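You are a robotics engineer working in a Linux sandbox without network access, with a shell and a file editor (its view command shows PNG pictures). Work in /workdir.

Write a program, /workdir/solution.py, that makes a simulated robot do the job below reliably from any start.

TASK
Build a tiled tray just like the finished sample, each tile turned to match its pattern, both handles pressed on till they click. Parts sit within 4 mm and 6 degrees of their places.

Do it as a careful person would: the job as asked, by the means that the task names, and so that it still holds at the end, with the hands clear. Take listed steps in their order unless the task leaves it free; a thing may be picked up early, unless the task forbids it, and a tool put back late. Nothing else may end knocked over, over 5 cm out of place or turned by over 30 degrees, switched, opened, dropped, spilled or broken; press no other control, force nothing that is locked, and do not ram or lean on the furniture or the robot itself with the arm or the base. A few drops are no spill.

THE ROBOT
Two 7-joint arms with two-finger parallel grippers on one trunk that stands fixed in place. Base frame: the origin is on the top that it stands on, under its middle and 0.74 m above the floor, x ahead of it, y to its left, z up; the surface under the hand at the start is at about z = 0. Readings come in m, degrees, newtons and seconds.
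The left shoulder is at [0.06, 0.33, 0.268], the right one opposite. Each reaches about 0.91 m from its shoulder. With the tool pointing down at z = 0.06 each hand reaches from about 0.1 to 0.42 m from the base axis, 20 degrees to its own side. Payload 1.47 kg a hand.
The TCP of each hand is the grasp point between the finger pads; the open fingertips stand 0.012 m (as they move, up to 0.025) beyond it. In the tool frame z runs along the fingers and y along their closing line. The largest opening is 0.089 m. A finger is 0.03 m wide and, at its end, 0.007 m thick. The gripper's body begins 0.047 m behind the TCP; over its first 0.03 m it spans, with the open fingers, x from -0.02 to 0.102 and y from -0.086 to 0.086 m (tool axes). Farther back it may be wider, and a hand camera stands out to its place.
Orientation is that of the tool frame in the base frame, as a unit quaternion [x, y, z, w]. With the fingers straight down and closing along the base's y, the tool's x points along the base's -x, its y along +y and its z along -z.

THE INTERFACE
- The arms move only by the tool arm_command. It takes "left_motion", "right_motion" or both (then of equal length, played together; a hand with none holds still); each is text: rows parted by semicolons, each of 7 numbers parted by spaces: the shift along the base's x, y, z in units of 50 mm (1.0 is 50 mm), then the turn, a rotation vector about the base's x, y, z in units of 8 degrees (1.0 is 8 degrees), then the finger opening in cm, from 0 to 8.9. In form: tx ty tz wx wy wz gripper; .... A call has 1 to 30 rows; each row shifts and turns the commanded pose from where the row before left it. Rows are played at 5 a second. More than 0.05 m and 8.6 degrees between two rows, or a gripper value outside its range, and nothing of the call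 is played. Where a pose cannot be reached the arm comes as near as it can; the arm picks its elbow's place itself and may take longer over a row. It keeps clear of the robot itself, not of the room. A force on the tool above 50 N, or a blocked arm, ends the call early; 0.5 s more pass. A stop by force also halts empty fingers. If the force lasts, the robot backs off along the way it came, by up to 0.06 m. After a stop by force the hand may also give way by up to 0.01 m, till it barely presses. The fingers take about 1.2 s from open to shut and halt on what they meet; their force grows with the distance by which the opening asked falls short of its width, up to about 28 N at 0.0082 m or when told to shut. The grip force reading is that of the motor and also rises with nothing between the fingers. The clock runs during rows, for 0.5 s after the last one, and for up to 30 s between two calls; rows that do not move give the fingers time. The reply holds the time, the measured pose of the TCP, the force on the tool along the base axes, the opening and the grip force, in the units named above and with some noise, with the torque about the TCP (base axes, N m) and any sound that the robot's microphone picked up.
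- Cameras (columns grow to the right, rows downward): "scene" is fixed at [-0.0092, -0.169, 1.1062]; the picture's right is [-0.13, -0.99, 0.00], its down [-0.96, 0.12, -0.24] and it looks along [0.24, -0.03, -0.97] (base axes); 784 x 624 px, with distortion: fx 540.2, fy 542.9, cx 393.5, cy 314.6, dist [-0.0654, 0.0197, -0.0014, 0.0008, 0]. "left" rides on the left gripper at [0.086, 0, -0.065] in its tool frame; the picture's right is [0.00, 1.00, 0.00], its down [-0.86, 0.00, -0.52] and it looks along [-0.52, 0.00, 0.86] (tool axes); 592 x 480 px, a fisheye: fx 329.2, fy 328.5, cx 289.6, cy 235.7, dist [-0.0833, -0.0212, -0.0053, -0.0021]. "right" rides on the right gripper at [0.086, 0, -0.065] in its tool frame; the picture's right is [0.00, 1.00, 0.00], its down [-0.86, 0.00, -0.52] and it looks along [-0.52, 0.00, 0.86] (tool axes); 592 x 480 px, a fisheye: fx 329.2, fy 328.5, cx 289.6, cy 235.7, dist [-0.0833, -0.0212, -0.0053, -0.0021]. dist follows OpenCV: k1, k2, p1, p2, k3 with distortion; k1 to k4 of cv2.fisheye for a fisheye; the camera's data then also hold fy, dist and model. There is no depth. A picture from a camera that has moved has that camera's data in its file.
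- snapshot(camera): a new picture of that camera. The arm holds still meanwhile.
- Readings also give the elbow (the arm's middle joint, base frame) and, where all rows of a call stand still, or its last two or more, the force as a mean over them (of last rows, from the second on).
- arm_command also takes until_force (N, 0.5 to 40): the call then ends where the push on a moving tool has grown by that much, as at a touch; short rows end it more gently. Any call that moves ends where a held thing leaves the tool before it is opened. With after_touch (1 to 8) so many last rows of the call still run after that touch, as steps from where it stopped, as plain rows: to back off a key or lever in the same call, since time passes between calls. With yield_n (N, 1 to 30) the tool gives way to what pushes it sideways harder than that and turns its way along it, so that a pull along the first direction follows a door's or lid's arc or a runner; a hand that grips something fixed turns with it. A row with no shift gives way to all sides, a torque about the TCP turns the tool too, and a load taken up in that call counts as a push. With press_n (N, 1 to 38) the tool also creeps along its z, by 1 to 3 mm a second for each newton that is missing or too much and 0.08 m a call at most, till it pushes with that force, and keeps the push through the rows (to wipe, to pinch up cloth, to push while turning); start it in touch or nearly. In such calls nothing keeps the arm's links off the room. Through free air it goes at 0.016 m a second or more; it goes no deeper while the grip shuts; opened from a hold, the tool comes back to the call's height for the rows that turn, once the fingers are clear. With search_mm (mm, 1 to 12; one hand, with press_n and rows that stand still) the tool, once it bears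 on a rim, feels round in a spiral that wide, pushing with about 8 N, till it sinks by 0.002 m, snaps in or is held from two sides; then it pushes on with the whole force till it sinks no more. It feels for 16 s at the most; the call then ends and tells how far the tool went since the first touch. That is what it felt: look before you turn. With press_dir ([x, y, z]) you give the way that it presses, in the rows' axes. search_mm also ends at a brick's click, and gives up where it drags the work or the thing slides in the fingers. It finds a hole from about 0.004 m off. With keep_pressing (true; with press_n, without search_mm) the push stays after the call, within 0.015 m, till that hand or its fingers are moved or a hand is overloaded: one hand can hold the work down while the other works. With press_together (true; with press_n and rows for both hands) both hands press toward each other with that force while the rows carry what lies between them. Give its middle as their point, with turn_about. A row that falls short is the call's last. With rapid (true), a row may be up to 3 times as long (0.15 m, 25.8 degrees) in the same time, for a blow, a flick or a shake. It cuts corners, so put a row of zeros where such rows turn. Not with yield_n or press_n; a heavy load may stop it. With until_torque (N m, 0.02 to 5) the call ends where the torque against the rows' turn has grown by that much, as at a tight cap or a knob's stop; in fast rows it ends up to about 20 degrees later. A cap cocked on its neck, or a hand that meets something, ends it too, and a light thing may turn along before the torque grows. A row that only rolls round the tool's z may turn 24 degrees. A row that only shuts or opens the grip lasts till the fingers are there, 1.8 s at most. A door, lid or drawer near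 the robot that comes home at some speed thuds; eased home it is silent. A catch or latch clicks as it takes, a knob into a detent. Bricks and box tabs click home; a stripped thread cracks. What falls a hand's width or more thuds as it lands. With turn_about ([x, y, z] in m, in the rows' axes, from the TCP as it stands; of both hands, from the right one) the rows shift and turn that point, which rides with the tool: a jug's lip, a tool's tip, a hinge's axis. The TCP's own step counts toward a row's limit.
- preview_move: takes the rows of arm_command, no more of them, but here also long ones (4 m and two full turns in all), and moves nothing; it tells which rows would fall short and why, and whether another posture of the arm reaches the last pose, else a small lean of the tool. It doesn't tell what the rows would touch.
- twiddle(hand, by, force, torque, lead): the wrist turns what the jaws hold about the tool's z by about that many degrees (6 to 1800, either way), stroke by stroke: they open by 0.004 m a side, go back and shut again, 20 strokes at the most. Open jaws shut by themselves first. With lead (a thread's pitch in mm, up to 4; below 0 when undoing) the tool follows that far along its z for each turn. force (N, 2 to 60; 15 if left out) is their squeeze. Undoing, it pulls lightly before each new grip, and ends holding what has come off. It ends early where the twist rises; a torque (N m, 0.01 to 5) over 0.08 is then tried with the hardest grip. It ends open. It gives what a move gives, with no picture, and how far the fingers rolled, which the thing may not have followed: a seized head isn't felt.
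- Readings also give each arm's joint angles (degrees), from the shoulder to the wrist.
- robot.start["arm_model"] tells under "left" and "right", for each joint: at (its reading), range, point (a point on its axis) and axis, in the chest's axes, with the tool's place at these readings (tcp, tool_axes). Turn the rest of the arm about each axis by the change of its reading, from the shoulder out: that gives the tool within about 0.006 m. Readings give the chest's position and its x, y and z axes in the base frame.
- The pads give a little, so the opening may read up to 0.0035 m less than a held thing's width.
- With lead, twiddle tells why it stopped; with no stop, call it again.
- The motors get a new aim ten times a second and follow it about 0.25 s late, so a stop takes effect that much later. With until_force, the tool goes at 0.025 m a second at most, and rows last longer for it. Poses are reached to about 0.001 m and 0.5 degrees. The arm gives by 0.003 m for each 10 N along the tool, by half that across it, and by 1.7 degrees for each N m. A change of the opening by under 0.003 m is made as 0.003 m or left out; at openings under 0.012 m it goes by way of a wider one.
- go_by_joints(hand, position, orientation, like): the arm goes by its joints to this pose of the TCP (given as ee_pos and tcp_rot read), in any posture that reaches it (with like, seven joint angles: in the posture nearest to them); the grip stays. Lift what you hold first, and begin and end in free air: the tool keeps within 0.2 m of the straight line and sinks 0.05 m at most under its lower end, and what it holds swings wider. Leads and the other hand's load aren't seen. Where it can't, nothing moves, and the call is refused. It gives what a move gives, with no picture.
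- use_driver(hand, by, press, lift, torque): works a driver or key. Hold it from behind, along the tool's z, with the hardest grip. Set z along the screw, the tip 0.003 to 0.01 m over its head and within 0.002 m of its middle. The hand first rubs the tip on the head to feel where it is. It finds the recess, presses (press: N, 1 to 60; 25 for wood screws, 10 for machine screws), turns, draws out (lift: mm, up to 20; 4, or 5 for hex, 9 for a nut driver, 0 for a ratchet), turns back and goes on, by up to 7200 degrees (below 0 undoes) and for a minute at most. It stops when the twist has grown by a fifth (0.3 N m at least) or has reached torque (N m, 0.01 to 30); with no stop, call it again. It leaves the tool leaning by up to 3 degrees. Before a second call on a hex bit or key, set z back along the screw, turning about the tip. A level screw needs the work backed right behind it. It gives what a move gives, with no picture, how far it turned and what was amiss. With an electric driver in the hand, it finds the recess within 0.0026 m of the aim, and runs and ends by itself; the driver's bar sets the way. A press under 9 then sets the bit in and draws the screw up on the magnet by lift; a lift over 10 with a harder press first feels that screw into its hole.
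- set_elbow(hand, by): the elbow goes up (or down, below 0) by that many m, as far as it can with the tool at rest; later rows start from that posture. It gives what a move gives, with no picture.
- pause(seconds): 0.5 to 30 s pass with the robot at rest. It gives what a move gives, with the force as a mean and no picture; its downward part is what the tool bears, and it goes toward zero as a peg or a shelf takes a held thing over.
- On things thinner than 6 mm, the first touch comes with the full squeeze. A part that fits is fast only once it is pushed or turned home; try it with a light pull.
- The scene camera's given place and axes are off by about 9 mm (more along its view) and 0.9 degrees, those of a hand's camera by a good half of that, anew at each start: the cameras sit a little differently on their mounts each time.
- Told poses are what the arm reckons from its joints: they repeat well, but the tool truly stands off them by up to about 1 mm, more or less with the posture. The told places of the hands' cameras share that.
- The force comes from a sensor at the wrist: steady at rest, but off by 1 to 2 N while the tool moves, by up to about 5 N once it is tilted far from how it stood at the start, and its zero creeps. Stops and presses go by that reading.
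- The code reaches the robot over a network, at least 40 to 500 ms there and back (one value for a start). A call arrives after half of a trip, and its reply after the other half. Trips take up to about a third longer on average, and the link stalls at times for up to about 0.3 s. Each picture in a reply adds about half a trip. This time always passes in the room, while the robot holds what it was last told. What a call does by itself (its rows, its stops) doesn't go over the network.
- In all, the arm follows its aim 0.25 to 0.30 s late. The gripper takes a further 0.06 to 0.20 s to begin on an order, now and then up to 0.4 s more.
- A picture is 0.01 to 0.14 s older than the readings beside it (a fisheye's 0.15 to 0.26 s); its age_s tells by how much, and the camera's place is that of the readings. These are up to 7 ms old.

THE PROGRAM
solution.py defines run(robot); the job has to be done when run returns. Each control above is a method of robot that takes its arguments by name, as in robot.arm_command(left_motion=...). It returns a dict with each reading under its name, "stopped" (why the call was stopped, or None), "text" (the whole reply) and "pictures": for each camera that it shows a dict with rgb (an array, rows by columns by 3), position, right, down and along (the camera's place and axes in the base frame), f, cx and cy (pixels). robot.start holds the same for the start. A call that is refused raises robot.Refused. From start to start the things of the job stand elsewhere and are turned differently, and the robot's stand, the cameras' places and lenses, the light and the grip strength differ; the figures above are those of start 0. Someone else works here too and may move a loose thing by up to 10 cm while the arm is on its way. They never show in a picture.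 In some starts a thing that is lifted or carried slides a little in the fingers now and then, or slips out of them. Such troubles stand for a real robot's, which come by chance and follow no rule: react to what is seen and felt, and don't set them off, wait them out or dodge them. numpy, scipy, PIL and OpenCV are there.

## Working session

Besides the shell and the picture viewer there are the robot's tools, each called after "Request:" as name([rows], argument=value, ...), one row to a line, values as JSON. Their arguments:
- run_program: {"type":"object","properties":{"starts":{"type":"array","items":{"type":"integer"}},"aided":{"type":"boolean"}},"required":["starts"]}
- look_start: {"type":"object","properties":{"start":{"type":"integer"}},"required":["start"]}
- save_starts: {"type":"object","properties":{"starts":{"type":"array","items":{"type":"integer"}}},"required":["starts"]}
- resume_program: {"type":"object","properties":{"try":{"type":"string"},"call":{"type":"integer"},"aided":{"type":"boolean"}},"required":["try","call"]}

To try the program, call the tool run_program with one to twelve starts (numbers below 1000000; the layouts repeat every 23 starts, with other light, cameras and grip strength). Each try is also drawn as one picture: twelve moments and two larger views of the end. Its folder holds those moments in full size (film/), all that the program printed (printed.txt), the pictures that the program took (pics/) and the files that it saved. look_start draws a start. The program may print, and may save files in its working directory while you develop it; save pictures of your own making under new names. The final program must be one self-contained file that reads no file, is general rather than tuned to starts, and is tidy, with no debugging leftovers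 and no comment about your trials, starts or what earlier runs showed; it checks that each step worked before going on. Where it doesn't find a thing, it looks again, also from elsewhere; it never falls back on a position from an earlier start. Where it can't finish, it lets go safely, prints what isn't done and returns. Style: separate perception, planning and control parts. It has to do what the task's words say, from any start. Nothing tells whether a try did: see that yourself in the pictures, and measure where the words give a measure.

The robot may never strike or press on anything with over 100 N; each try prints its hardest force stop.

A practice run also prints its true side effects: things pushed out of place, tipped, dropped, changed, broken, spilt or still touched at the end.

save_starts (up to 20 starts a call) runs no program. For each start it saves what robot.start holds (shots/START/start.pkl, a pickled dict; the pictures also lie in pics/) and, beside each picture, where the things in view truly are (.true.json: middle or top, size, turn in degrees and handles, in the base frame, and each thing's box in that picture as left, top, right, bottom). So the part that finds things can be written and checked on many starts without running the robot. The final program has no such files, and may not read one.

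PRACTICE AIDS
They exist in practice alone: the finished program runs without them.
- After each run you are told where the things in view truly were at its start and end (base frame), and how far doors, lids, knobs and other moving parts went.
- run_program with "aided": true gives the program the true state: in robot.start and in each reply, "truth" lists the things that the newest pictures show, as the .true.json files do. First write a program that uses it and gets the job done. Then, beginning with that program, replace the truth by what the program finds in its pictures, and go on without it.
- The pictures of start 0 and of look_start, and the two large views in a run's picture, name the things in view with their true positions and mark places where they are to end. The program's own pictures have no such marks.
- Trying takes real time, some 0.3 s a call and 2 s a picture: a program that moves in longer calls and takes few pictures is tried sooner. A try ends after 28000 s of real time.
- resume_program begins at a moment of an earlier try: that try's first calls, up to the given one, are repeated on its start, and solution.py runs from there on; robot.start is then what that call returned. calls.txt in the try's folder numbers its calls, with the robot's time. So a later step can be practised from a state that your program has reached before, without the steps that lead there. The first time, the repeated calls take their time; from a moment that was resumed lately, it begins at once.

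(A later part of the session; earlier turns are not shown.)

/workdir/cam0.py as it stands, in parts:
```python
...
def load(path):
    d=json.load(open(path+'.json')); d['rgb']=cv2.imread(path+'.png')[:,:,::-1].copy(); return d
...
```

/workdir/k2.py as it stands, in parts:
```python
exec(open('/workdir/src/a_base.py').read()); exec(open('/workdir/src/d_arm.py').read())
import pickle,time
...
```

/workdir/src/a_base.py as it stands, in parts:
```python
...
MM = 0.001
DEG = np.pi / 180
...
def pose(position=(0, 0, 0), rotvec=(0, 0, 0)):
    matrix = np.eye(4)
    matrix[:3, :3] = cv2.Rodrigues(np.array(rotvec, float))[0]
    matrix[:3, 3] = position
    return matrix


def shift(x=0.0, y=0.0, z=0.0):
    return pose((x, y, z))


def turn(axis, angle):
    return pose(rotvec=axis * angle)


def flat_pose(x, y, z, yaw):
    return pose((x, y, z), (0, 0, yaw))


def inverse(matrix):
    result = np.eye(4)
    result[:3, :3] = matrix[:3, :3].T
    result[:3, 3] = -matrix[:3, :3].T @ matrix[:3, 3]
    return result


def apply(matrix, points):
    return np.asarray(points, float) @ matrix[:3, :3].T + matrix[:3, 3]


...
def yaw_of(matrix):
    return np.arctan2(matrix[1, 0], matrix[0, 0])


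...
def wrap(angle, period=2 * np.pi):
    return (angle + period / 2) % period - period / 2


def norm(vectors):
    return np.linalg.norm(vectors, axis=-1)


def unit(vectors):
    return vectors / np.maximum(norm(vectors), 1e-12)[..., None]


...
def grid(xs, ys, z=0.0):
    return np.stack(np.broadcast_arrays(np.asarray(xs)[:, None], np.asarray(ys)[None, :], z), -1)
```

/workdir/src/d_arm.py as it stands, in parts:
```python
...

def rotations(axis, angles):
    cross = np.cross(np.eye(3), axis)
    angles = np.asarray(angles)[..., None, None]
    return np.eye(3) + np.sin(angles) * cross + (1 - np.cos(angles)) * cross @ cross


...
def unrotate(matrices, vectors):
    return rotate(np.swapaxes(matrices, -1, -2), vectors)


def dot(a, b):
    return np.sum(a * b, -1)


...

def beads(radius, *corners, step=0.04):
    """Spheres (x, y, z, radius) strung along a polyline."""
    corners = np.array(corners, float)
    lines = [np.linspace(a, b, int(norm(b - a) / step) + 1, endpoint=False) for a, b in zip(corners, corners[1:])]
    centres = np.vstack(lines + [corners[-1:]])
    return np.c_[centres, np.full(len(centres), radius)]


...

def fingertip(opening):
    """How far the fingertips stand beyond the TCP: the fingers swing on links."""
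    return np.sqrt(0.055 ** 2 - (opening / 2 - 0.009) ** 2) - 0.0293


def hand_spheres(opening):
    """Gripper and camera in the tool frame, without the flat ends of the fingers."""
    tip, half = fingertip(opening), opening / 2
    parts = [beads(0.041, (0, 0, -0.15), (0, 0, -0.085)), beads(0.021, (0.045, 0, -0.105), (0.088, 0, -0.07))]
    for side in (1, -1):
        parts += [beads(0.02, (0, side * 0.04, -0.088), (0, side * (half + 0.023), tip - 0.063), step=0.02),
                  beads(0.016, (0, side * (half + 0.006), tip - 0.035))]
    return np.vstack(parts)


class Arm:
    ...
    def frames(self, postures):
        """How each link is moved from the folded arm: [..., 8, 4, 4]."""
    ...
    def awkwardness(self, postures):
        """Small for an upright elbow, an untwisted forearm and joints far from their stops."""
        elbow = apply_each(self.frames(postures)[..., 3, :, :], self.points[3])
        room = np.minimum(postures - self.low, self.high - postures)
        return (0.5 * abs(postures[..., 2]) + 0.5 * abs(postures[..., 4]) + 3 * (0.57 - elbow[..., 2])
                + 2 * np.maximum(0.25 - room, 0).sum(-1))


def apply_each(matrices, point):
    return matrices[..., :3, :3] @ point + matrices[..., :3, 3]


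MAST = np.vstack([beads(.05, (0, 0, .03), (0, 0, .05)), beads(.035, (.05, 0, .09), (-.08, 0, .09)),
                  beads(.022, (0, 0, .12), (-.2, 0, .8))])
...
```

View /workdir/view/a.png

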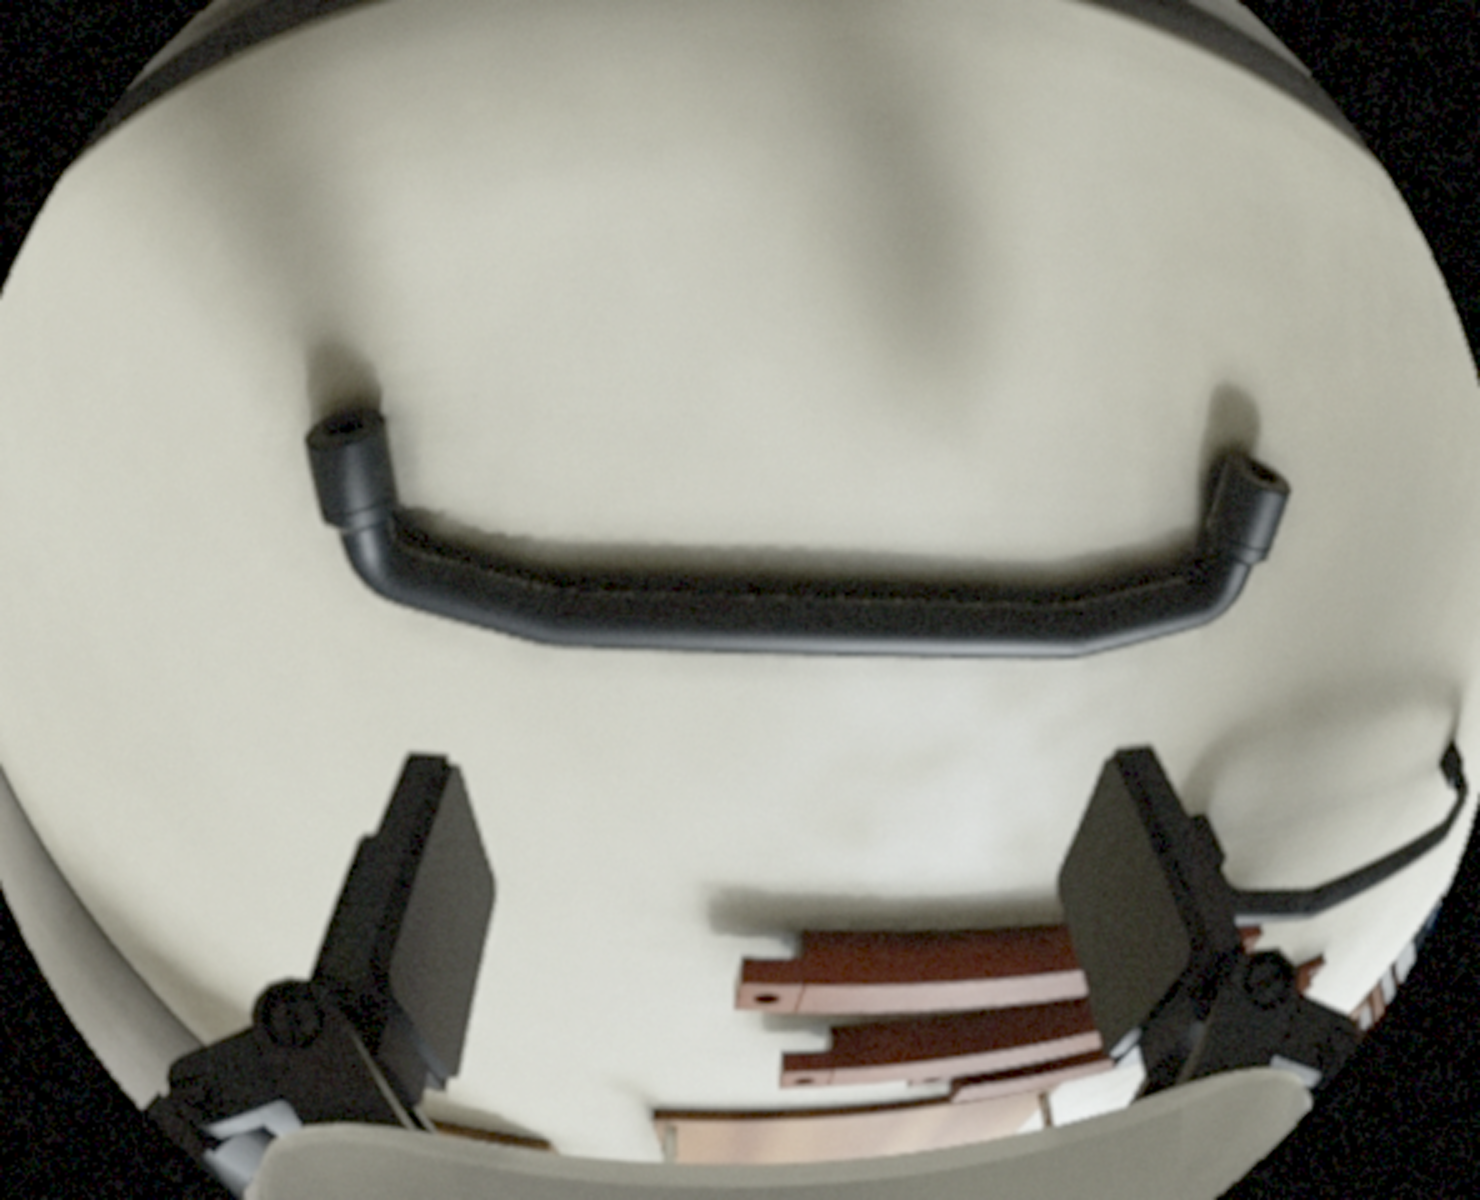

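```bash
cd /workdir && python - <<'E'
s=open('src/d_arm.py').read()
a=s.index('def rotations('); b=s.index('def beads(')
helpers=s[a:b]
c=s.index('def fingertip(')
beads=s[b:c]
d=s.index('def hand_spheres(')
s=s[:a]+s[d:]
s=s.replace('''def apply_each(matrices, point):
    return matrices[..., :3, :3] @ point + matrices[..., :3, 3]


''','').replace("elbow = apply_each(self.frames(postures)[..., 3, :, :], self.points[3])","elbow = self.frames(postures)[..., 3, :, :] @ np.append(self.points[3], 1)")
open('src/d_arm.py','w').write(s)
base=open('src/a_base.py').read().rstrip()+'\n\n\n'+helpers+beads
base+='''class Solid:
    """A convex prism: a counter-clockwise outline in the xy plane of a frame, drawn out along its z."""

    def __init__(self, frame, outline, length):
        outline = np.array(outline, float)
        count = len(outline)
        low, high = (apply(frame, np.c_[outline, np.full(count, z)]) for z in (-length / 2, length / 2))
        this, after = np.arange(count), np.roll(np.arange(count), -1)
        self.frame, self.half = frame, np.append(abs(outline).max(0), length / 2)
        self.corners = np.vstack([low, high])
        self.normals = np.vstack([unit(np.cross(low[after] - low, frame[:3, 2])), -frame[:3, 2], frame[:3, 2]])
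        self.offsets = dot(self.normals, np.vstack([low, low[:1], high[:1]]))
        self.edges = np.stack([np.vstack([low[after], low, high]), np.vstack([high[after], low[after], high[after]])], 1)
        self.faces = np.c_[np.tile(this, 3), np.r_[after, np.full(count, count), np.full(count, count + 1)]]

    def outline(self, eye):
        """The edges that bound the solid as seen from an eye, and the outward normals of their planes of sight."""
        facing = self.normals @ eye > self.offsets
        edges = self.edges[facing[self.faces[:, 0]] != facing[self.faces[:, 1]]]
        outward = unit(np.cross(edges[:, 0] - eye, edges[:, 1] - eye))
        return edges, outward * np.sign(outward @ (eye - self.frame[:3, 3]))[:, None]

    def overlaps(self, eye, points):
        """Whether the lines of sight through points meet the solid."""
        return ((points - eye) @ self.outline(eye)[1].T < 0).all(-1)

    def hides(self, eye, points):
        facing = self.normals @ eye > self.offsets
        behind = (points @ self.normals[facing].T < self.offsets[facing] - 0.3 * MM).all(-1)
        return behind & self.overlaps(eye, points) & facing.any()


def block(xs, ys, zs):
    """A box from its extents in mm."""
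    centre, size = np.mean([xs, ys, zs], 1) * MM, np.ptp([xs, ys, zs], axis=1) * MM
    return Solid(shift(*centre), np.array([(1, 1), (-1, 1), (-1, -1), (1, -1)]) * size[:2] / 2, size[2])


def circle(x, y, radius, count=16):
    angles = np.arange(count) * 2 * np.pi / count
    return np.c_[x + radius * np.cos(angles), y + radius * np.sin(angles)]


def rod(a, b, diameter):
    """A round bar between two points with the same y, in mm."""
    a, b = np.array(a) * MM, np.array(b) * MM
    frame = pose((a + b) / 2, Y * np.arctan2(b[0] - a[0], b[2] - a[2]))
    return Solid(frame, circle(0, 0, 1.01 * diameter * MM / 2), norm(b - a))


def box_gaps(points, frames, halves):
    """Signed distances from points [..., 3] to boxes: [..., boxes]."""
    axes = frames[:, :3, :3]
    local = (points @ axes.transpose(1, 0, 2).reshape(3, -1)).reshape(*points.shape[:-1], -1, 3)
    beyond = abs(local - unrotate(axes, frames[:, :3, 3])) - halves
    return norm(np.maximum(beyond, 0)) + np.minimum(beyond.max(-1), 0)


'''
open('src/a_base.py','w').write(base)
E
cat > src/b_parts.py <<'E'
# ======================================================================================
# The parts, the finished tray, the gripper and the bench
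# ======================================================================================

BLUE, GOLD, WHITE, RED = (.04, .12, .62), (.92, .66, .14), (.92, .92, .88), (.78, .16, .08)
GREEN, ORANGE, YELLOW = (.13, .42, .17), (.88, .45, .08), (.95, .80, .22)


def petal(x, y, degrees, start, end, half_width):
    outline = [(start + (end - start) * s, half_width * w)
               for s, w in ((0, 0), (.53, 1), (.84, .85), (1, 0), (.84, -.85), (.53, -1))]
    return np.array(outline) @ rotations(Z, degrees * DEG)[:2, :2].T + (x, y)


def stripe(x0, x1, y0=-30, y1=30):
    return np.array([(x0, y0), (x1, y0), (x1, y1), (x0, y1)], float)


def corner_pattern():
    shapes = [(BLUE, stripe(-30, 30)), (GOLD, stripe(13.4, 16.5, -30, 16.5)), (GOLD, stripe(-30, 16.5, 13.4, 16.5))]
    for degrees in (192.75, 225, 257.25):
        shapes += [(WHITE, petal(13, 13, degrees, 5.4, 39, 5.8)), (GOLD, petal(13, 13, degrees, 14.9, 30.8, 2.5))]
    return shapes + [(RED, circle(12.5, 12.5, 6, 48))]


def border_pattern():
    shapes = [(WHITE, stripe(-30, 30)), (GOLD, stripe(13.3, 30)), (BLUE, stripe(16.55, 30)),
              (GREEN, stripe(-11, 9.9, -.42, .42))]
    shapes += [(GREEN, petal(9.9, 0, 180 + degrees, 3.4, 24.75, 3.75)) for degrees in (-66, -33, 33, 66)]
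    shapes += [(RED, circle(-14.05 + y, -x, 2.87, 48)) for x, y in circle(0, 0, 4.48, 5)]
    return shapes + [(GOLD, circle(-14.05, 0, 2.47, 48))]


def flower_pattern():
    shapes = [(WHITE, stripe(-30, 30)), (YELLOW, circle(25.2, 0, 49, 96)), (ORANGE, petal(25.2, 0, 180, 8.4, 44.2, 5.3))]
    for degrees, length, half_width in ((25, 38, 4.7), (50, 28.9, 3.8), (75, 25.9, 3.6)):
        shapes += [(ORANGE, petal(25.2, 0, 180 + side * degrees, 8.4, length, half_width)) for side in (1, -1)]
    return shapes + [(colour, circle(25.2, 0, radius, 48)) for colour, radius in ((BLUE, 13), (WHITE, 7.8), (RED, 4.1))]


def painted(shapes):
    """A tile's face at two pixels a millimetre, indexed [x, y]."""
    face = np.zeros((500, 500, 3), np.float32)
    for colour, outline in shapes:
        cv2.fillPoly(face, [np.round(((outline[:, ::-1] + 25) * 10 - 0.5) * 16).astype(np.int32)], colour, shift=4)
    return cv2.resize(face, (100, 100), interpolation=cv2.INTER_AREA)


class Kind:
    """The shape and look of a sort of part, in its own frame: x along it, z up as it sits in the tray."""

    def __init__(self, name, colour, solids, holes=(), face=None):
        self.name, self.colour, self.solids, self.holes, self.face = name, colour, solids, holes, face
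        self.corners = np.vstack([solid.corners for solid in solids])
        self.length, self.width, self.height = np.ptp(self.corners, axis=0)


class Part:
    def __init__(self, kind, placement):
        self.kind, self.pose = kind, placement

    def corners(self):
        return apply(self.pose, self.kind.corners)

    def resting(self, height=0.0):
        """The same part with its lowest point at a height."""
        return Part(self.kind, shift(z=height - self.corners()[:, 2].min()) @ self.pose)


def rail_kind(name, length, tongue):
    end, hole = length / 2, length / 2 - 8
    solids = [block((-end, end), (-8, 8), tongue), block((17 - end, end - 17), (-8, 8), (-10, 10))]
    return Kind(name, "dark wood", solids, [rod((x, 0, tongue[0]), (x, 0, tongue[1]), 6.8) for x in (hole, -hole)])


def handle_kind():
    solids = [rod((-51, 0, 0), (51, 0, 0), 10)]
    for side in (1, -1):
        bends = [(side * x, 0, z) for x, z in ((49, 0.2), (80, -9.5), (84.5, -16), (84.5, -24))]
        solids += [rod(a, b, 10) for a, b in zip(bends, bends[1:])]
        solids.append(rod((side * 84.5, 0, -24), (side * 84.5, 0, -38), 14))
    return Kind("handle", "black", solids)


TILE_BLOCK = block((-25, 25), (-25, 25), (-9, 0))
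CORNER, BORDER, FLOWER = TILES = [Kind(name, "glaze", [TILE_BLOCK], face=painted(shapes)) for name, shapes in (
    ("corner tile", corner_pattern()), ("border tile", border_pattern()), ("flower tile", flower_pattern()))]
LONG_RAIL, SHORT_RAIL = RAILS = rail_kind("long rail", 235, (-10, 0)), rail_kind("short rail", 185, (0, 10))
HANDLE = handle_kind()
PIN_PLACES = [(x, y) for x in (109.5, -109.5) for y in (84.5, -84.5)]
PIN_TOP = 31 * MM
BOARD = Kind("tray bottom", "light wood", [block((-117.5, 117.5), (-92.5, 92.5), (-8, 0))]
             + [rod((x, y, 0), (x, y, PIN_TOP / MM), 5) for x, y in PIN_PLACES])
TILE_ON_RACK = 17 * MM


def fingertip(opening):
    """How far the fingertips stand beyond the TCP: the fingers swing on links."""
    return np.sqrt(0.055 ** 2 - (opening / 2 - 0.009) ** 2) - 0.0293


def gripper_kind(opening):
    """The gripper in the tool frame, a little enlarged: what it hides from its camera."""
    tip, half = fingertip(opening) / MM, opening / 2 / MM
    solids = [block((-30, 44), (-46, 46), (-150, -46))]
    for side in (1, -1):
        solids += [block((-17, 17), side * np.array([half - 1.5, half + out]), (tip - back, tip - front))
                   for out, front, back in ((10, -2, 20), (14, 12, 45), (26, 34, 60), (44, 48, 90))]
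    return Kind("gripper", "black", solids)


def bench_fixtures(rack_y):
    """Walls and fixed things of the bench, which are laid out about the tile rack."""
    y = rack_y / MM
    return [block((765, 1000), (y - 1200, y + 1500), (0, 1500)),    # back wall
            block((-600, 1000), (y - 1200, y - 890), (0, 1500)),    # side wall
            block((515, 750), (y - 440, y - 150), (0, 130)),        # the sample's stand
            block((550, 750), (y - 430, y - 160), (0, 255)),        # the sample
            block((160, 480), (y + 180, y + 500), (0, 55)),         # a board with food
            block((100, 750), (y + 500, y + 1500), (0, 170)),       # a pot and more beside it
            block((560, 750), (y + 380, y + 1500), (0, 300))]       # a sign


E
cat > src/c_see.py <<'E'
# ======================================================================================
# Perception: pictures, tiles and the cameras' mounts
# ======================================================================================

NOMINAL_MOUNT = shift(.08625, 0, -.0647) @ turn(Y, -31.13 * DEG) @ turn(Z, 90 * DEG)
TILE_GRID = grid(np.arange(100) - 49.5, np.arange(100) - 49.5) * 0.5 * MM


class Camera:
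    """What is learnt of a hand's camera: how it sits on the tool, and the colour in which it shows the bench."""

    def __init__(self):
        self.mount = NOMINAL_MOUNT
        self.white = np.ones(3, np.float32)
        self.calibrated = False


class View:
    """A picture of a hand's fisheye camera, with the pose of the tool when it was taken."""

    def __init__(self, picture, camera, position, opening):
        self.picture, self.camera, self.focal = picture, camera, picture["f"]
        self.rgb = picture["rgb"].astype(np.float32) / 255
        axes = Rotation.from_matrix(np.array([picture["right"], picture["down"], picture["along"]]).T).as_matrix()
        self.tool = shift(*position)
        self.tool[:3, :3] = axes @ NOMINAL_MOUNT[:3, :3].T
        self.gripper = Part(gripper_kind(opening), self.tool)

    @property
    def eye(self):
        return (self.tool @ self.camera.mount)[:3, 3]

    def project(self, points, mount=None):
        local = apply(inverse(self.tool @ (self.camera.mount if mount is None else mount)), points)
        radius = norm(local[..., :2]) + 1e-12
        angle = np.minimum(np.arctan2(radius, local[..., 2]), 1.2)
        scale = angle * np.polyval([*self.picture["dist"][::-1], 1], angle ** 2) / radius
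        lens = self.picture
        return local[..., :2] * scale[..., None] * (lens["f"], lens["fy"]) + (lens["cx"], lens["cy"])

    def colours(self, points):
        """Colours at a 2-D array of points, relative to the bench's colour."""
        pixels = self.project(points).astype(np.float32)
        return cv2.remap(self.rgb, pixels, None, cv2.INTER_LINEAR, borderMode=cv2.BORDER_REPLICATE) / self.camera.white

    def sees(self, points, others=()):
        """Whether points lie in the picture, hidden neither by the gripper nor by other parts."""
        pixels = self.project(points)
        height, width = self.rgb.shape[:2]
        seen = ((pixels > 4) & (pixels < (width - 5, height - 5))).all(-1)
        seen &= norm(pixels - (self.picture["cx"], self.picture["cy"])) < 0.87 * self.focal
        for part in (self.gripper, *others):
            if seen.any():
                seen[seen] = ~hidden_by(part, self.eye, points[seen])
        return seen


def hidden_by(part, eye, points):
    eye, points = apply(inverse(part.pose), eye), apply(inverse(part.pose), points)
    low, high = np.minimum(points.min(0), eye), np.maximum(points.max(0), eye)
    hidden = np.zeros(len(points), bool)
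    for solid in part.kind.solids:
        if (solid.corners.min(0) < high).all() and (solid.corners.max(0) > low).all():
            hidden |= solid.hides(eye, points)
    return hidden


class Doubt:
    """How far a pose may be off: standard deviations along and about the axes of a frame."""

    def __init__(self, shifts_mm, turns_degrees, frame=None):
        self.spread = np.r_[np.array(shifts_mm) * MM, np.array(turns_degrees) * DEG]
        self.frame = frame

    def frame_for(self, part):
        return shift(*part.pose[:3, 3]) if self.frame is None else self.frame

    def motions(self, frame, points):
        """How points move for each of the six unknowns, taken in standard deviations: [n, 6, 3]."""
        axes = frame[:3, :3].T
        turns = np.cross(axes, (points - frame[:3, 3])[:, None])
        return np.concatenate([np.broadcast_to(axes, turns.shape), turns], 1) * self.spread[:, None]

    def change(self, frame, unknowns):
        step = unknowns * self.spread
        return frame @ pose(step[:3], step[3:]) @ inverse(frame)


def flat_doubt(shift_mm, turn_degrees):
    """For a thing that lies level at a known height."""
    return Doubt((shift_mm, shift_mm, 0.4), (0.1, 0.1, turn_degrees))


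def fit_tile(view, tile, doubt, others=()):
    """Moves a tile till its pattern matches the picture. Gives the tile and the share of the contrast explained."""
    frame, start, unknowns, match = doubt.frame_for(tile), tile.pose, np.zeros(6), 0.0
    placement = start
    for blur in (6, 4, 2.5, 1.5, 1.2, 1.2):
        points = apply(placement, TILE_GRID)
        seen = np.kron(view.sees(points[2::4, 2::4], others), np.ones((4, 4), np.uint8))
        seen = cv2.erode(seen, np.ones((5, 5)), borderValue=0, iterations=2)[::2, ::2] > 0
        if seen.mean() < 0.35 or (view.eye - placement[:3, 3]) @ placement[:3, 2] < 0:
            return tile, 0.0
        pixel = norm(view.eye - placement[:3, 3]) / view.focal / (0.5 * MM)
        face = cv2.GaussianBlur(tile.kind.face, (0, 0), np.hypot(0.9 * pixel, blur), borderType=cv2.BORDER_REPLICATE)
        shown = cv2.GaussianBlur(view.colours(points), (0, 0), blur, borderType=cv2.BORDER_REPLICATE)[::2, ::2][seen]
        points = points[::2, ::2][seen]
        terms = np.c_[face[::2, ::2][seen], np.ones(len(points)), TILE_GRID[::2, ::2][seen][:, :2] * 40]
        solve = np.linalg.pinv(terms)
        tint = solve @ shown
        rest = shown - terms @ tint
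        slopes = np.stack([g[::2, ::2][seen] @ tint[:3] for g in np.gradient(face, 0.5 * MM, axis=(0, 1))], 1)
        motions, sight = doubt.motions(frame, points) @ placement[:3, :3], (points - view.eye) @ placement[:3, :3]
        slides = motions[..., :2] - motions[..., 2:] * (sight[:, :2] / sight[:, 2:])[:, None]
        effects = -(slides @ slopes).reshape(len(points), -1)
        effects = (effects - terms @ (solve @ effects)).reshape(-1, 6, 3).transpose(1, 0, 2).reshape(6, -1)
        noise = 40 * rest.var() + 1e-6
        unknowns += np.linalg.solve(effects @ effects.T / noise + np.eye(6), effects @ rest.ravel() / noise - unknowns)
        placement = doubt.change(frame, unknowns) @ start
        match = 1 - rest.var(0).sum() / max(shown.var(0).sum(), 1e-6)
    return Part(tile.kind, placement), match


def tile_guesses(view, centre, reach, kinds):
    """Tiles whose pattern roughly shows within reach of a point, at that point's height; the likeliest first."""
    step = 2.5 * MM
    count = int((reach + 0.03) / step)
    fine = (np.arange(-2 * count, 2 * count) + 0.5) * step / 2
    faces = [(kind, quarter, np.ascontiguousarray(np.rot90(cv2.resize(kind.face[5:-5, 5:-5], (18, 18),
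              interpolation=cv2.INTER_AREA), quarter))) for kind in kinds for quarter in range(4)]
    guesses = []
    for yaw in np.arange(0, 90, 11.25) * DEG:
        frame = flat_pose(*centre, yaw)
        plane = view.colours(apply(frame, grid(fine, fine)))
        plane = cv2.resize(plane, None, fx=0.5, fy=0.5, interpolation=cv2.INTER_AREA)
        scores = np.array([cv2.matchTemplate(plane, face, cv2.TM_CCOEFF_NORMED) for _, _, face in faces])
        best = scores.max(0)
        for i, j in np.argwhere((best > 0.45) & (best == cv2.dilate(best, np.ones((9, 9))))):
            kind, quarter, _ = faces[scores[:, i, j].argmax()]
            place = frame @ flat_pose((i + 9 - count) * step, (j + 9 - count) * step, 0, quarter * np.pi / 2)
            if norm(place[:3, 3] - centre) < reach:
                guesses.append((best[i, j], Part(kind, place)))
    return apart([tile for _, tile in sorted(guesses, key=lambda guess: -guess[0])], 0.015)


def apart(parts, distance):
    """The parts that keep a distance from all kept before them."""
    kept = []
    for part in parts:
        if all(norm(part.pose[:2, 3] - other.pose[:2, 3]) > distance for other in kept):
            kept.append(part)
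    return kept


GOOD_TILE_MATCH = 0.78


def find_tiles(view, centre, reach, kinds=TILES, doubt=flat_doubt(5, 10), others=()):
    fits = [fit_tile(view, guess, doubt, others) for guess in tile_guesses(view, centre, reach, kinds)]
    return apart([tile for tile, match in sorted(fits, key=lambda fit: -fit[1]) if match > GOOD_TILE_MATCH], 0.04)


def calibrate(camera, views, centre):
    """Finds the mount for which the tiles about a point of the rack lie in the same places in all views."""
    sightings = []
    for view in views:
        sightings += [(view, tile) for tile in find_tiles(view, centre, 0.17)]
    for _ in range(2):
        tiles = apart([tile for _, tile in sightings], 0.04)
        places = np.array([tile.pose[:3, 3] for tile in tiles])
        owners = [norm(places - tile.pose[:3, 3]).argmin() for _, tile in sightings]
        pixels = [view.project(tile.pose[:3, 3]) for view, tile in sightings]

        def mount_of(unknowns):
            return NOMINAL_MOUNT @ pose(unknowns[:3], unknowns[3:6])

        def misses(unknowns):
            mount = mount_of(unknowns)
            points = np.c_[unknowns[7:].reshape(-1, 2), np.full(len(tiles), TILE_ON_RACK + unknowns[6])]
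            seen = {view: view.project(points, mount) for view in views}
            errors = [seen[view][owner] - pixel for (view, _), owner, pixel in zip(sightings, owners, pixels)]
            return np.r_[np.ravel(errors), unknowns[:7] / np.array([.02, .02, .02, .04, .04, .04, .001])]

        found = least_squares(misses, np.r_[np.zeros(7), places[:, :2].ravel()], x_scale=MM, loss="soft_l1", f_scale=0.4)
        camera.mount = mount_of(found.x)
        errors = norm(found.fun[:-7].reshape(-1, 2))
        places[:, :2], places[:, 2] = found.x[7:].reshape(-1, 2), TILE_ON_RACK
        fits = [(view, *fit_tile(view, Part(tile.kind, flat_pose(*places[owner], yaw_of(tile.pose))), flat_doubt(2, 3)))
                for (view, tile), owner, error in zip(sightings, owners, errors) if error < 3]
        sightings = [(view, tile) for view, tile, match in fits if match > GOOD_TILE_MATCH]
    camera.calibrated = len({view for view, _ in sightings}) >= 4 and len(sightings) >= 12 and np.median(errors) < 0.8
    return np.median(errors), len(sightings), found.x[:7]


def bench_colour(views):
    """The commonest bright colour of the bench's top."""
    samples = []
    for view in views:
        points = grid(np.arange(0.1, 0.72, 0.01), view.eye[1] + np.arange(-0.3, 0.3, 0.01))
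        samples.append((view.colours(points) * view.camera.white)[view.sees(points)])
    samples = np.vstack(samples)
    return np.median(samples[samples.sum(1) > np.quantile(samples.sum(1), 0.45)], axis=0)


E
cat > build.sh <<'E'
#!/bin/bash
# usage: build.sh [extra files...]  -> solution.py
cd /workdir; cat src/[a-h]_*.py "$@" > solution.py; python -m py_compile solution.py && wc -l solution.py
E
chmod +x build.sh
cat > t10.py <<'E'
import glob
for f in sorted(glob.glob('/workdir/src/[a-d]_*.py')): exec(compile(open(f).read(),f,'exec'))
import pickle,time,json
np.set_printoptions(precision=2,suppress=True,linewidth=160)
L=pickle.load(open('runs/004_start0/log.pkl','rb')); cam=Camera()
V=[View(b[2],cam,a[4]['right_ee_pos'],.0888) for a,b in zip(L,L[1:]) if b[0]=='snap']
cam.white=bench_colour(V[:1]); print(cam.white)
for idx in ([0,3,5,7,9,12],[1,2,4,6,8,10],range(14)):
    cam.mount=NOMINAL_MOUNT; t=time.time(); e,n,x=calibrate(cam,[V[i] for i in idx],np.array([.33,-.05,.017])); print(e,n,x[:3]*1000,x[3:6]/DEG,x[6]*1000,time.time()-t)
for s in range(23):
    S=pickle.load(open(f'shots/{s}/start.pkl','rb')); cam=Camera(); v=View(S['pictures']['left'],cam,S['left_ee_pos'],.0888); cam.white=bench_colour([v]); t=time.time()
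    T=find_tiles(v,np.array([.33,v.eye[1],.017]),.3)
    th=[t for t in json.load(open(f'shots/{s}/pics/000_left.true.json'))['things'] if 'tile' in t['name']]
    ok=sum(any(q['name']==p.kind.name and norm(p.pose[:2,3]-q['centre'][:2])<.02 for q in th) for p in T)
    print(s,cam.white,len(T),ok,len(th),'%.1fs'%(time.time()-t))
E
python t10.py
```

```text
[0.61 0.6  0.54]
0.18477153254596343 69 [-8.49  0.32 -1.06] [-0.08 -0.27 -0.18] 0.31131140354843967 10.034342288970947
0.21257561703314862 51 [-8.93  0.43 -0.29] [-0.01 -0.08 -0.42] 0.13794901328703535 7.860009431838989
0.26961477112101706 142 [-8.46  0.15 -0.8 ] [-0.09 -0.26 -0.19] 0.08343630336753598 19.993168115615845
0 [0.73 0.7  0.61] 16 6 12 2.3s
1 [0.73 0.64 0.5 ] 16 9 12 2.3s
2 [0.59 0.58 0.49] 14 9 12 2.5s
3 [0.72 0.69 0.59] 13 8 12 2.1s
4 [0.75 0.7  0.61] 24 12 12 2.6s
5 [0.63 0.6  0.52] 7 3 12 1.9s
6 [0.79 0.76 0.68] 13 7 12 2.3s
7 [0.69 0.63 0.52] 23 12 12 2.8s
8 [0.73 0.68 0.58] 15 6 12 2.3s
9 [0.75 0.7  0.61] 18 12 12 2.6s
10 [0.59 0.56 0.47] 9 6 12 2.3s
11 [0.63 0.61 0.53] 16 12 12 2.5s
12 [0.72 0.74 0.7 ] 11 6 12 2.3s
13 [0.73 0.72 0.62] 17 6 12 2.4s
14 [0.7  0.66 0.56] 8 3 12 2.1s
15 [0.61 0.58 0.52] 17 9 12 2.8s
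16 [0.72 0.67 0.6 ] 17 9 12 2.7s
17 [0.63 0.61 0.53] 20 10 12 2.6s
18 [0.6  0.55 0.46] 10 6 12 2.3s
19 [0.8  0.74 0.61] 16 9 12 2.6s
20 [0.73 0.7  0.6 ] 9 7 12 2.2s
21 [0.73 0.69 0.6 ] 14 9 12 2.4s
22 [0.74 0.75 0.69] 12 6 12 2.5s
```

```bash
cd /workdir && python - <<'E'
s=open('src/c_see.py').read()
s=s.replace('''        match = 1 - rest.var(0).sum() / max(shown.var(0).sum(), 1e-6)
    return Part(tile.kind, placement), match
''','''    return Part(tile.kind, placement), likeness(shown, terms[:, :3], terms[:, 3:])


def likeness(shown, expected, shading):
    """The lower of the correlations in brightness and in hue, once smooth shading is taken out of both."""
    mix = np.array([[.33, .33, .33], [.7, -.7, 0], [.4, .4, -.8]]).T
    shown, expected = ((c - shading @ np.linalg.lstsq(shading, c, rcond=None)[0]) @ mix for c in (shown, expected))
    return min(np.sum(a * b) / np.sqrt((np.sum(a * a) + 1e-4 * len(a)) * np.sum(b * b))
               for a, b in ((shown[:, :1], expected[:, :1]), (shown[:, 1:], expected[:, 1:])))
''').replace('''    frame, start, unknowns, match = doubt.frame_for(tile), tile.pose, np.zeros(6), 0.0
    placement = start''','''    frame, start, placement, unknowns = doubt.frame_for(tile), tile.pose, tile.pose, np.zeros(6)''').replace("Gives the tile and the share of the contrast explained.","Gives the tile and how well it matches.")
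open('src/c_see.py','w').write(s)
E
cat > ld.py <<'E'
import glob,os
os.environ.setdefault('OMP_NUM_THREADS','1'); os.environ.setdefault('OPENBLAS_NUM_THREADS','1')
for f in sorted(glob.glob('/workdir/src/[a-h]_*.py')): exec(compile(open(f).read(),f,'exec'))
import pickle,time,json,sys
np.set_printoptions(precision=2,suppress=True,linewidth=180)
E
cat > t11.py <<'E'
exec(open('/workdir/ld.py').read())
for s in range(23):
    S=pickle.load(open(f'shots/{s}/start.pkl','rb')); cam=Camera(); v=View(S['pictures']['left'],cam,S['left_ee_pos'],.0888); cam.white=bench_colour([v]); t=time.time()
    G=tile_guesses(v,np.array([.33,v.eye[1],.017]),.3,TILES); t1=time.time()-t
    F=[fit_tile(v,g,flat_doubt(5,10)) for g in G]
    th=[t for t in json.load(open(f'shots/{s}/pics/000_left.true.json'))['things'] if 'tile' in t['name']]
    ok=np.array([any(q['name']==p.kind.name and norm(p.pose[:2,3]-q['centre'][:2])<.02 and abs(wrap(yaw_of(p.pose)-(q['yaw']+(0 if 'fl' in q['name'] else 90))*DEG))<.2 for q in th) for p,m in F]); m=np.array([m for p,m in F])
    print(s,len(G),'%.1f %.1f'%(t1,time.time()-t),np.sort(m[ok&(m!=0)]),np.sort(m[~ok])[-3:],np.flatnonzero(ok).max())
E
python t11.py
```

```text
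0 91 1.6 2.6 [0.24 0.31 0.37 0.97 0.97 0.97 0.97 0.97 0.98] [0.41 0.5  0.61] 89
1 81 1.5 2.5 [0.29 0.34 0.91 0.93 0.93 0.93 0.94 0.95 0.96 0.96 0.96] [0.42 0.44 0.57] 60
2 74 1.6 2.7 [0.28 0.95 0.95 0.96 0.97 0.97 0.97 0.97 0.98 0.98] [0.43 0.46 0.54] 58
3 80 1.5 2.3 [0.33 0.94 0.95 0.95 0.96 0.97 0.97 0.97 0.98] [0.57 0.61 0.62] 57
4 88 1.5 2.8 [0.55 0.95 0.95 0.95 0.95 0.96 0.96 0.96 0.97 0.97 0.97 0.98 0.98] [0.58 0.59 0.6 ] 64
5 83 1.5 1.9 [0.21 0.95 0.96 0.97] [0.35 0.38 0.62] 82
6 89 1.4 2.3 [0.97 0.97 0.97 0.98 0.98 0.98 0.98] [0.52 0.55 0.64] 39
7 83 1.5 2.8 [0.91 0.93 0.93 0.94 0.94 0.95 0.95 0.95 0.96 0.97 0.97 0.97] [0.46 0.57 0.6 ] 11
8 82 1.5 2.4 [0.37 0.95 0.96 0.96 0.96 0.98 0.98] [0.43 0.48 0.57] 43
9 71 1.5 2.7 [0.24 0.93 0.93 0.94 0.95 0.95 0.95 0.95 0.95 0.96 0.96 0.96 0.97] [0.41 0.41 0.49] 45
10 68 1.5 2.3 [0.94 0.95 0.96 0.97 0.97 0.97] [0.37 0.45 0.55] 10
11 60 1.5 2.6 [0.35 0.9  0.91 0.94 0.94 0.94 0.95 0.95 0.96 0.96 0.97 0.97 0.98] [0.46 0.47 0.57] 38
12 91 1.5 2.3 [0.37 0.97 0.98 0.98 0.99 0.99 0.99] [0.49 0.59 0.61] 63
13 85 1.6 2.6 [0.95 0.95 0.95 0.97 0.97 0.98] [0.5  0.51 0.64] 5
14 77 1.5 2.1 [0.97 0.97 0.97] [0.38 0.6  0.63] 2
15 85 1.5 2.7 [0.33 0.95 0.95 0.95 0.96 0.96 0.96 0.97 0.97 0.97] [0.5  0.58 0.59] 46
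16 84 1.5 2.6 [0.33 0.96 0.96 0.96 0.96 0.97 0.97 0.98 0.98 0.98] [0.43 0.45 0.48] 81
17 81 1.5 2.6 [0.3  0.32 0.34 0.95 0.96 0.96 0.96 0.96 0.96 0.96 0.97 0.97 0.97] [0.41 0.43 0.51] 69
18 91 1.5 2.2 [0.29 0.95 0.95 0.96 0.96 0.97 0.97] [0.51 0.53 0.55] 60
19 73 1.5 2.6 [0.32 0.94 0.94 0.95 0.96 0.97 0.97 0.97 0.97 0.97] [0.47 0.55 0.57] 34
20 66 1.5 2.3 [0.32 0.94 0.96 0.96 0.96 0.97 0.97 0.98] [0.56 0.58 0.69] 40
21 68 1.5 2.5 [0.3  0.91 0.94 0.95 0.95 0.96 0.97 0.97 0.97 0.98] [0.45 0.57 0.59] 51
22 97 1.5 2.4 [0.23 0.35 0.97 0.97 0.98 0.98 0.98 0.98] [0.49 0.54 0.66] 77
```

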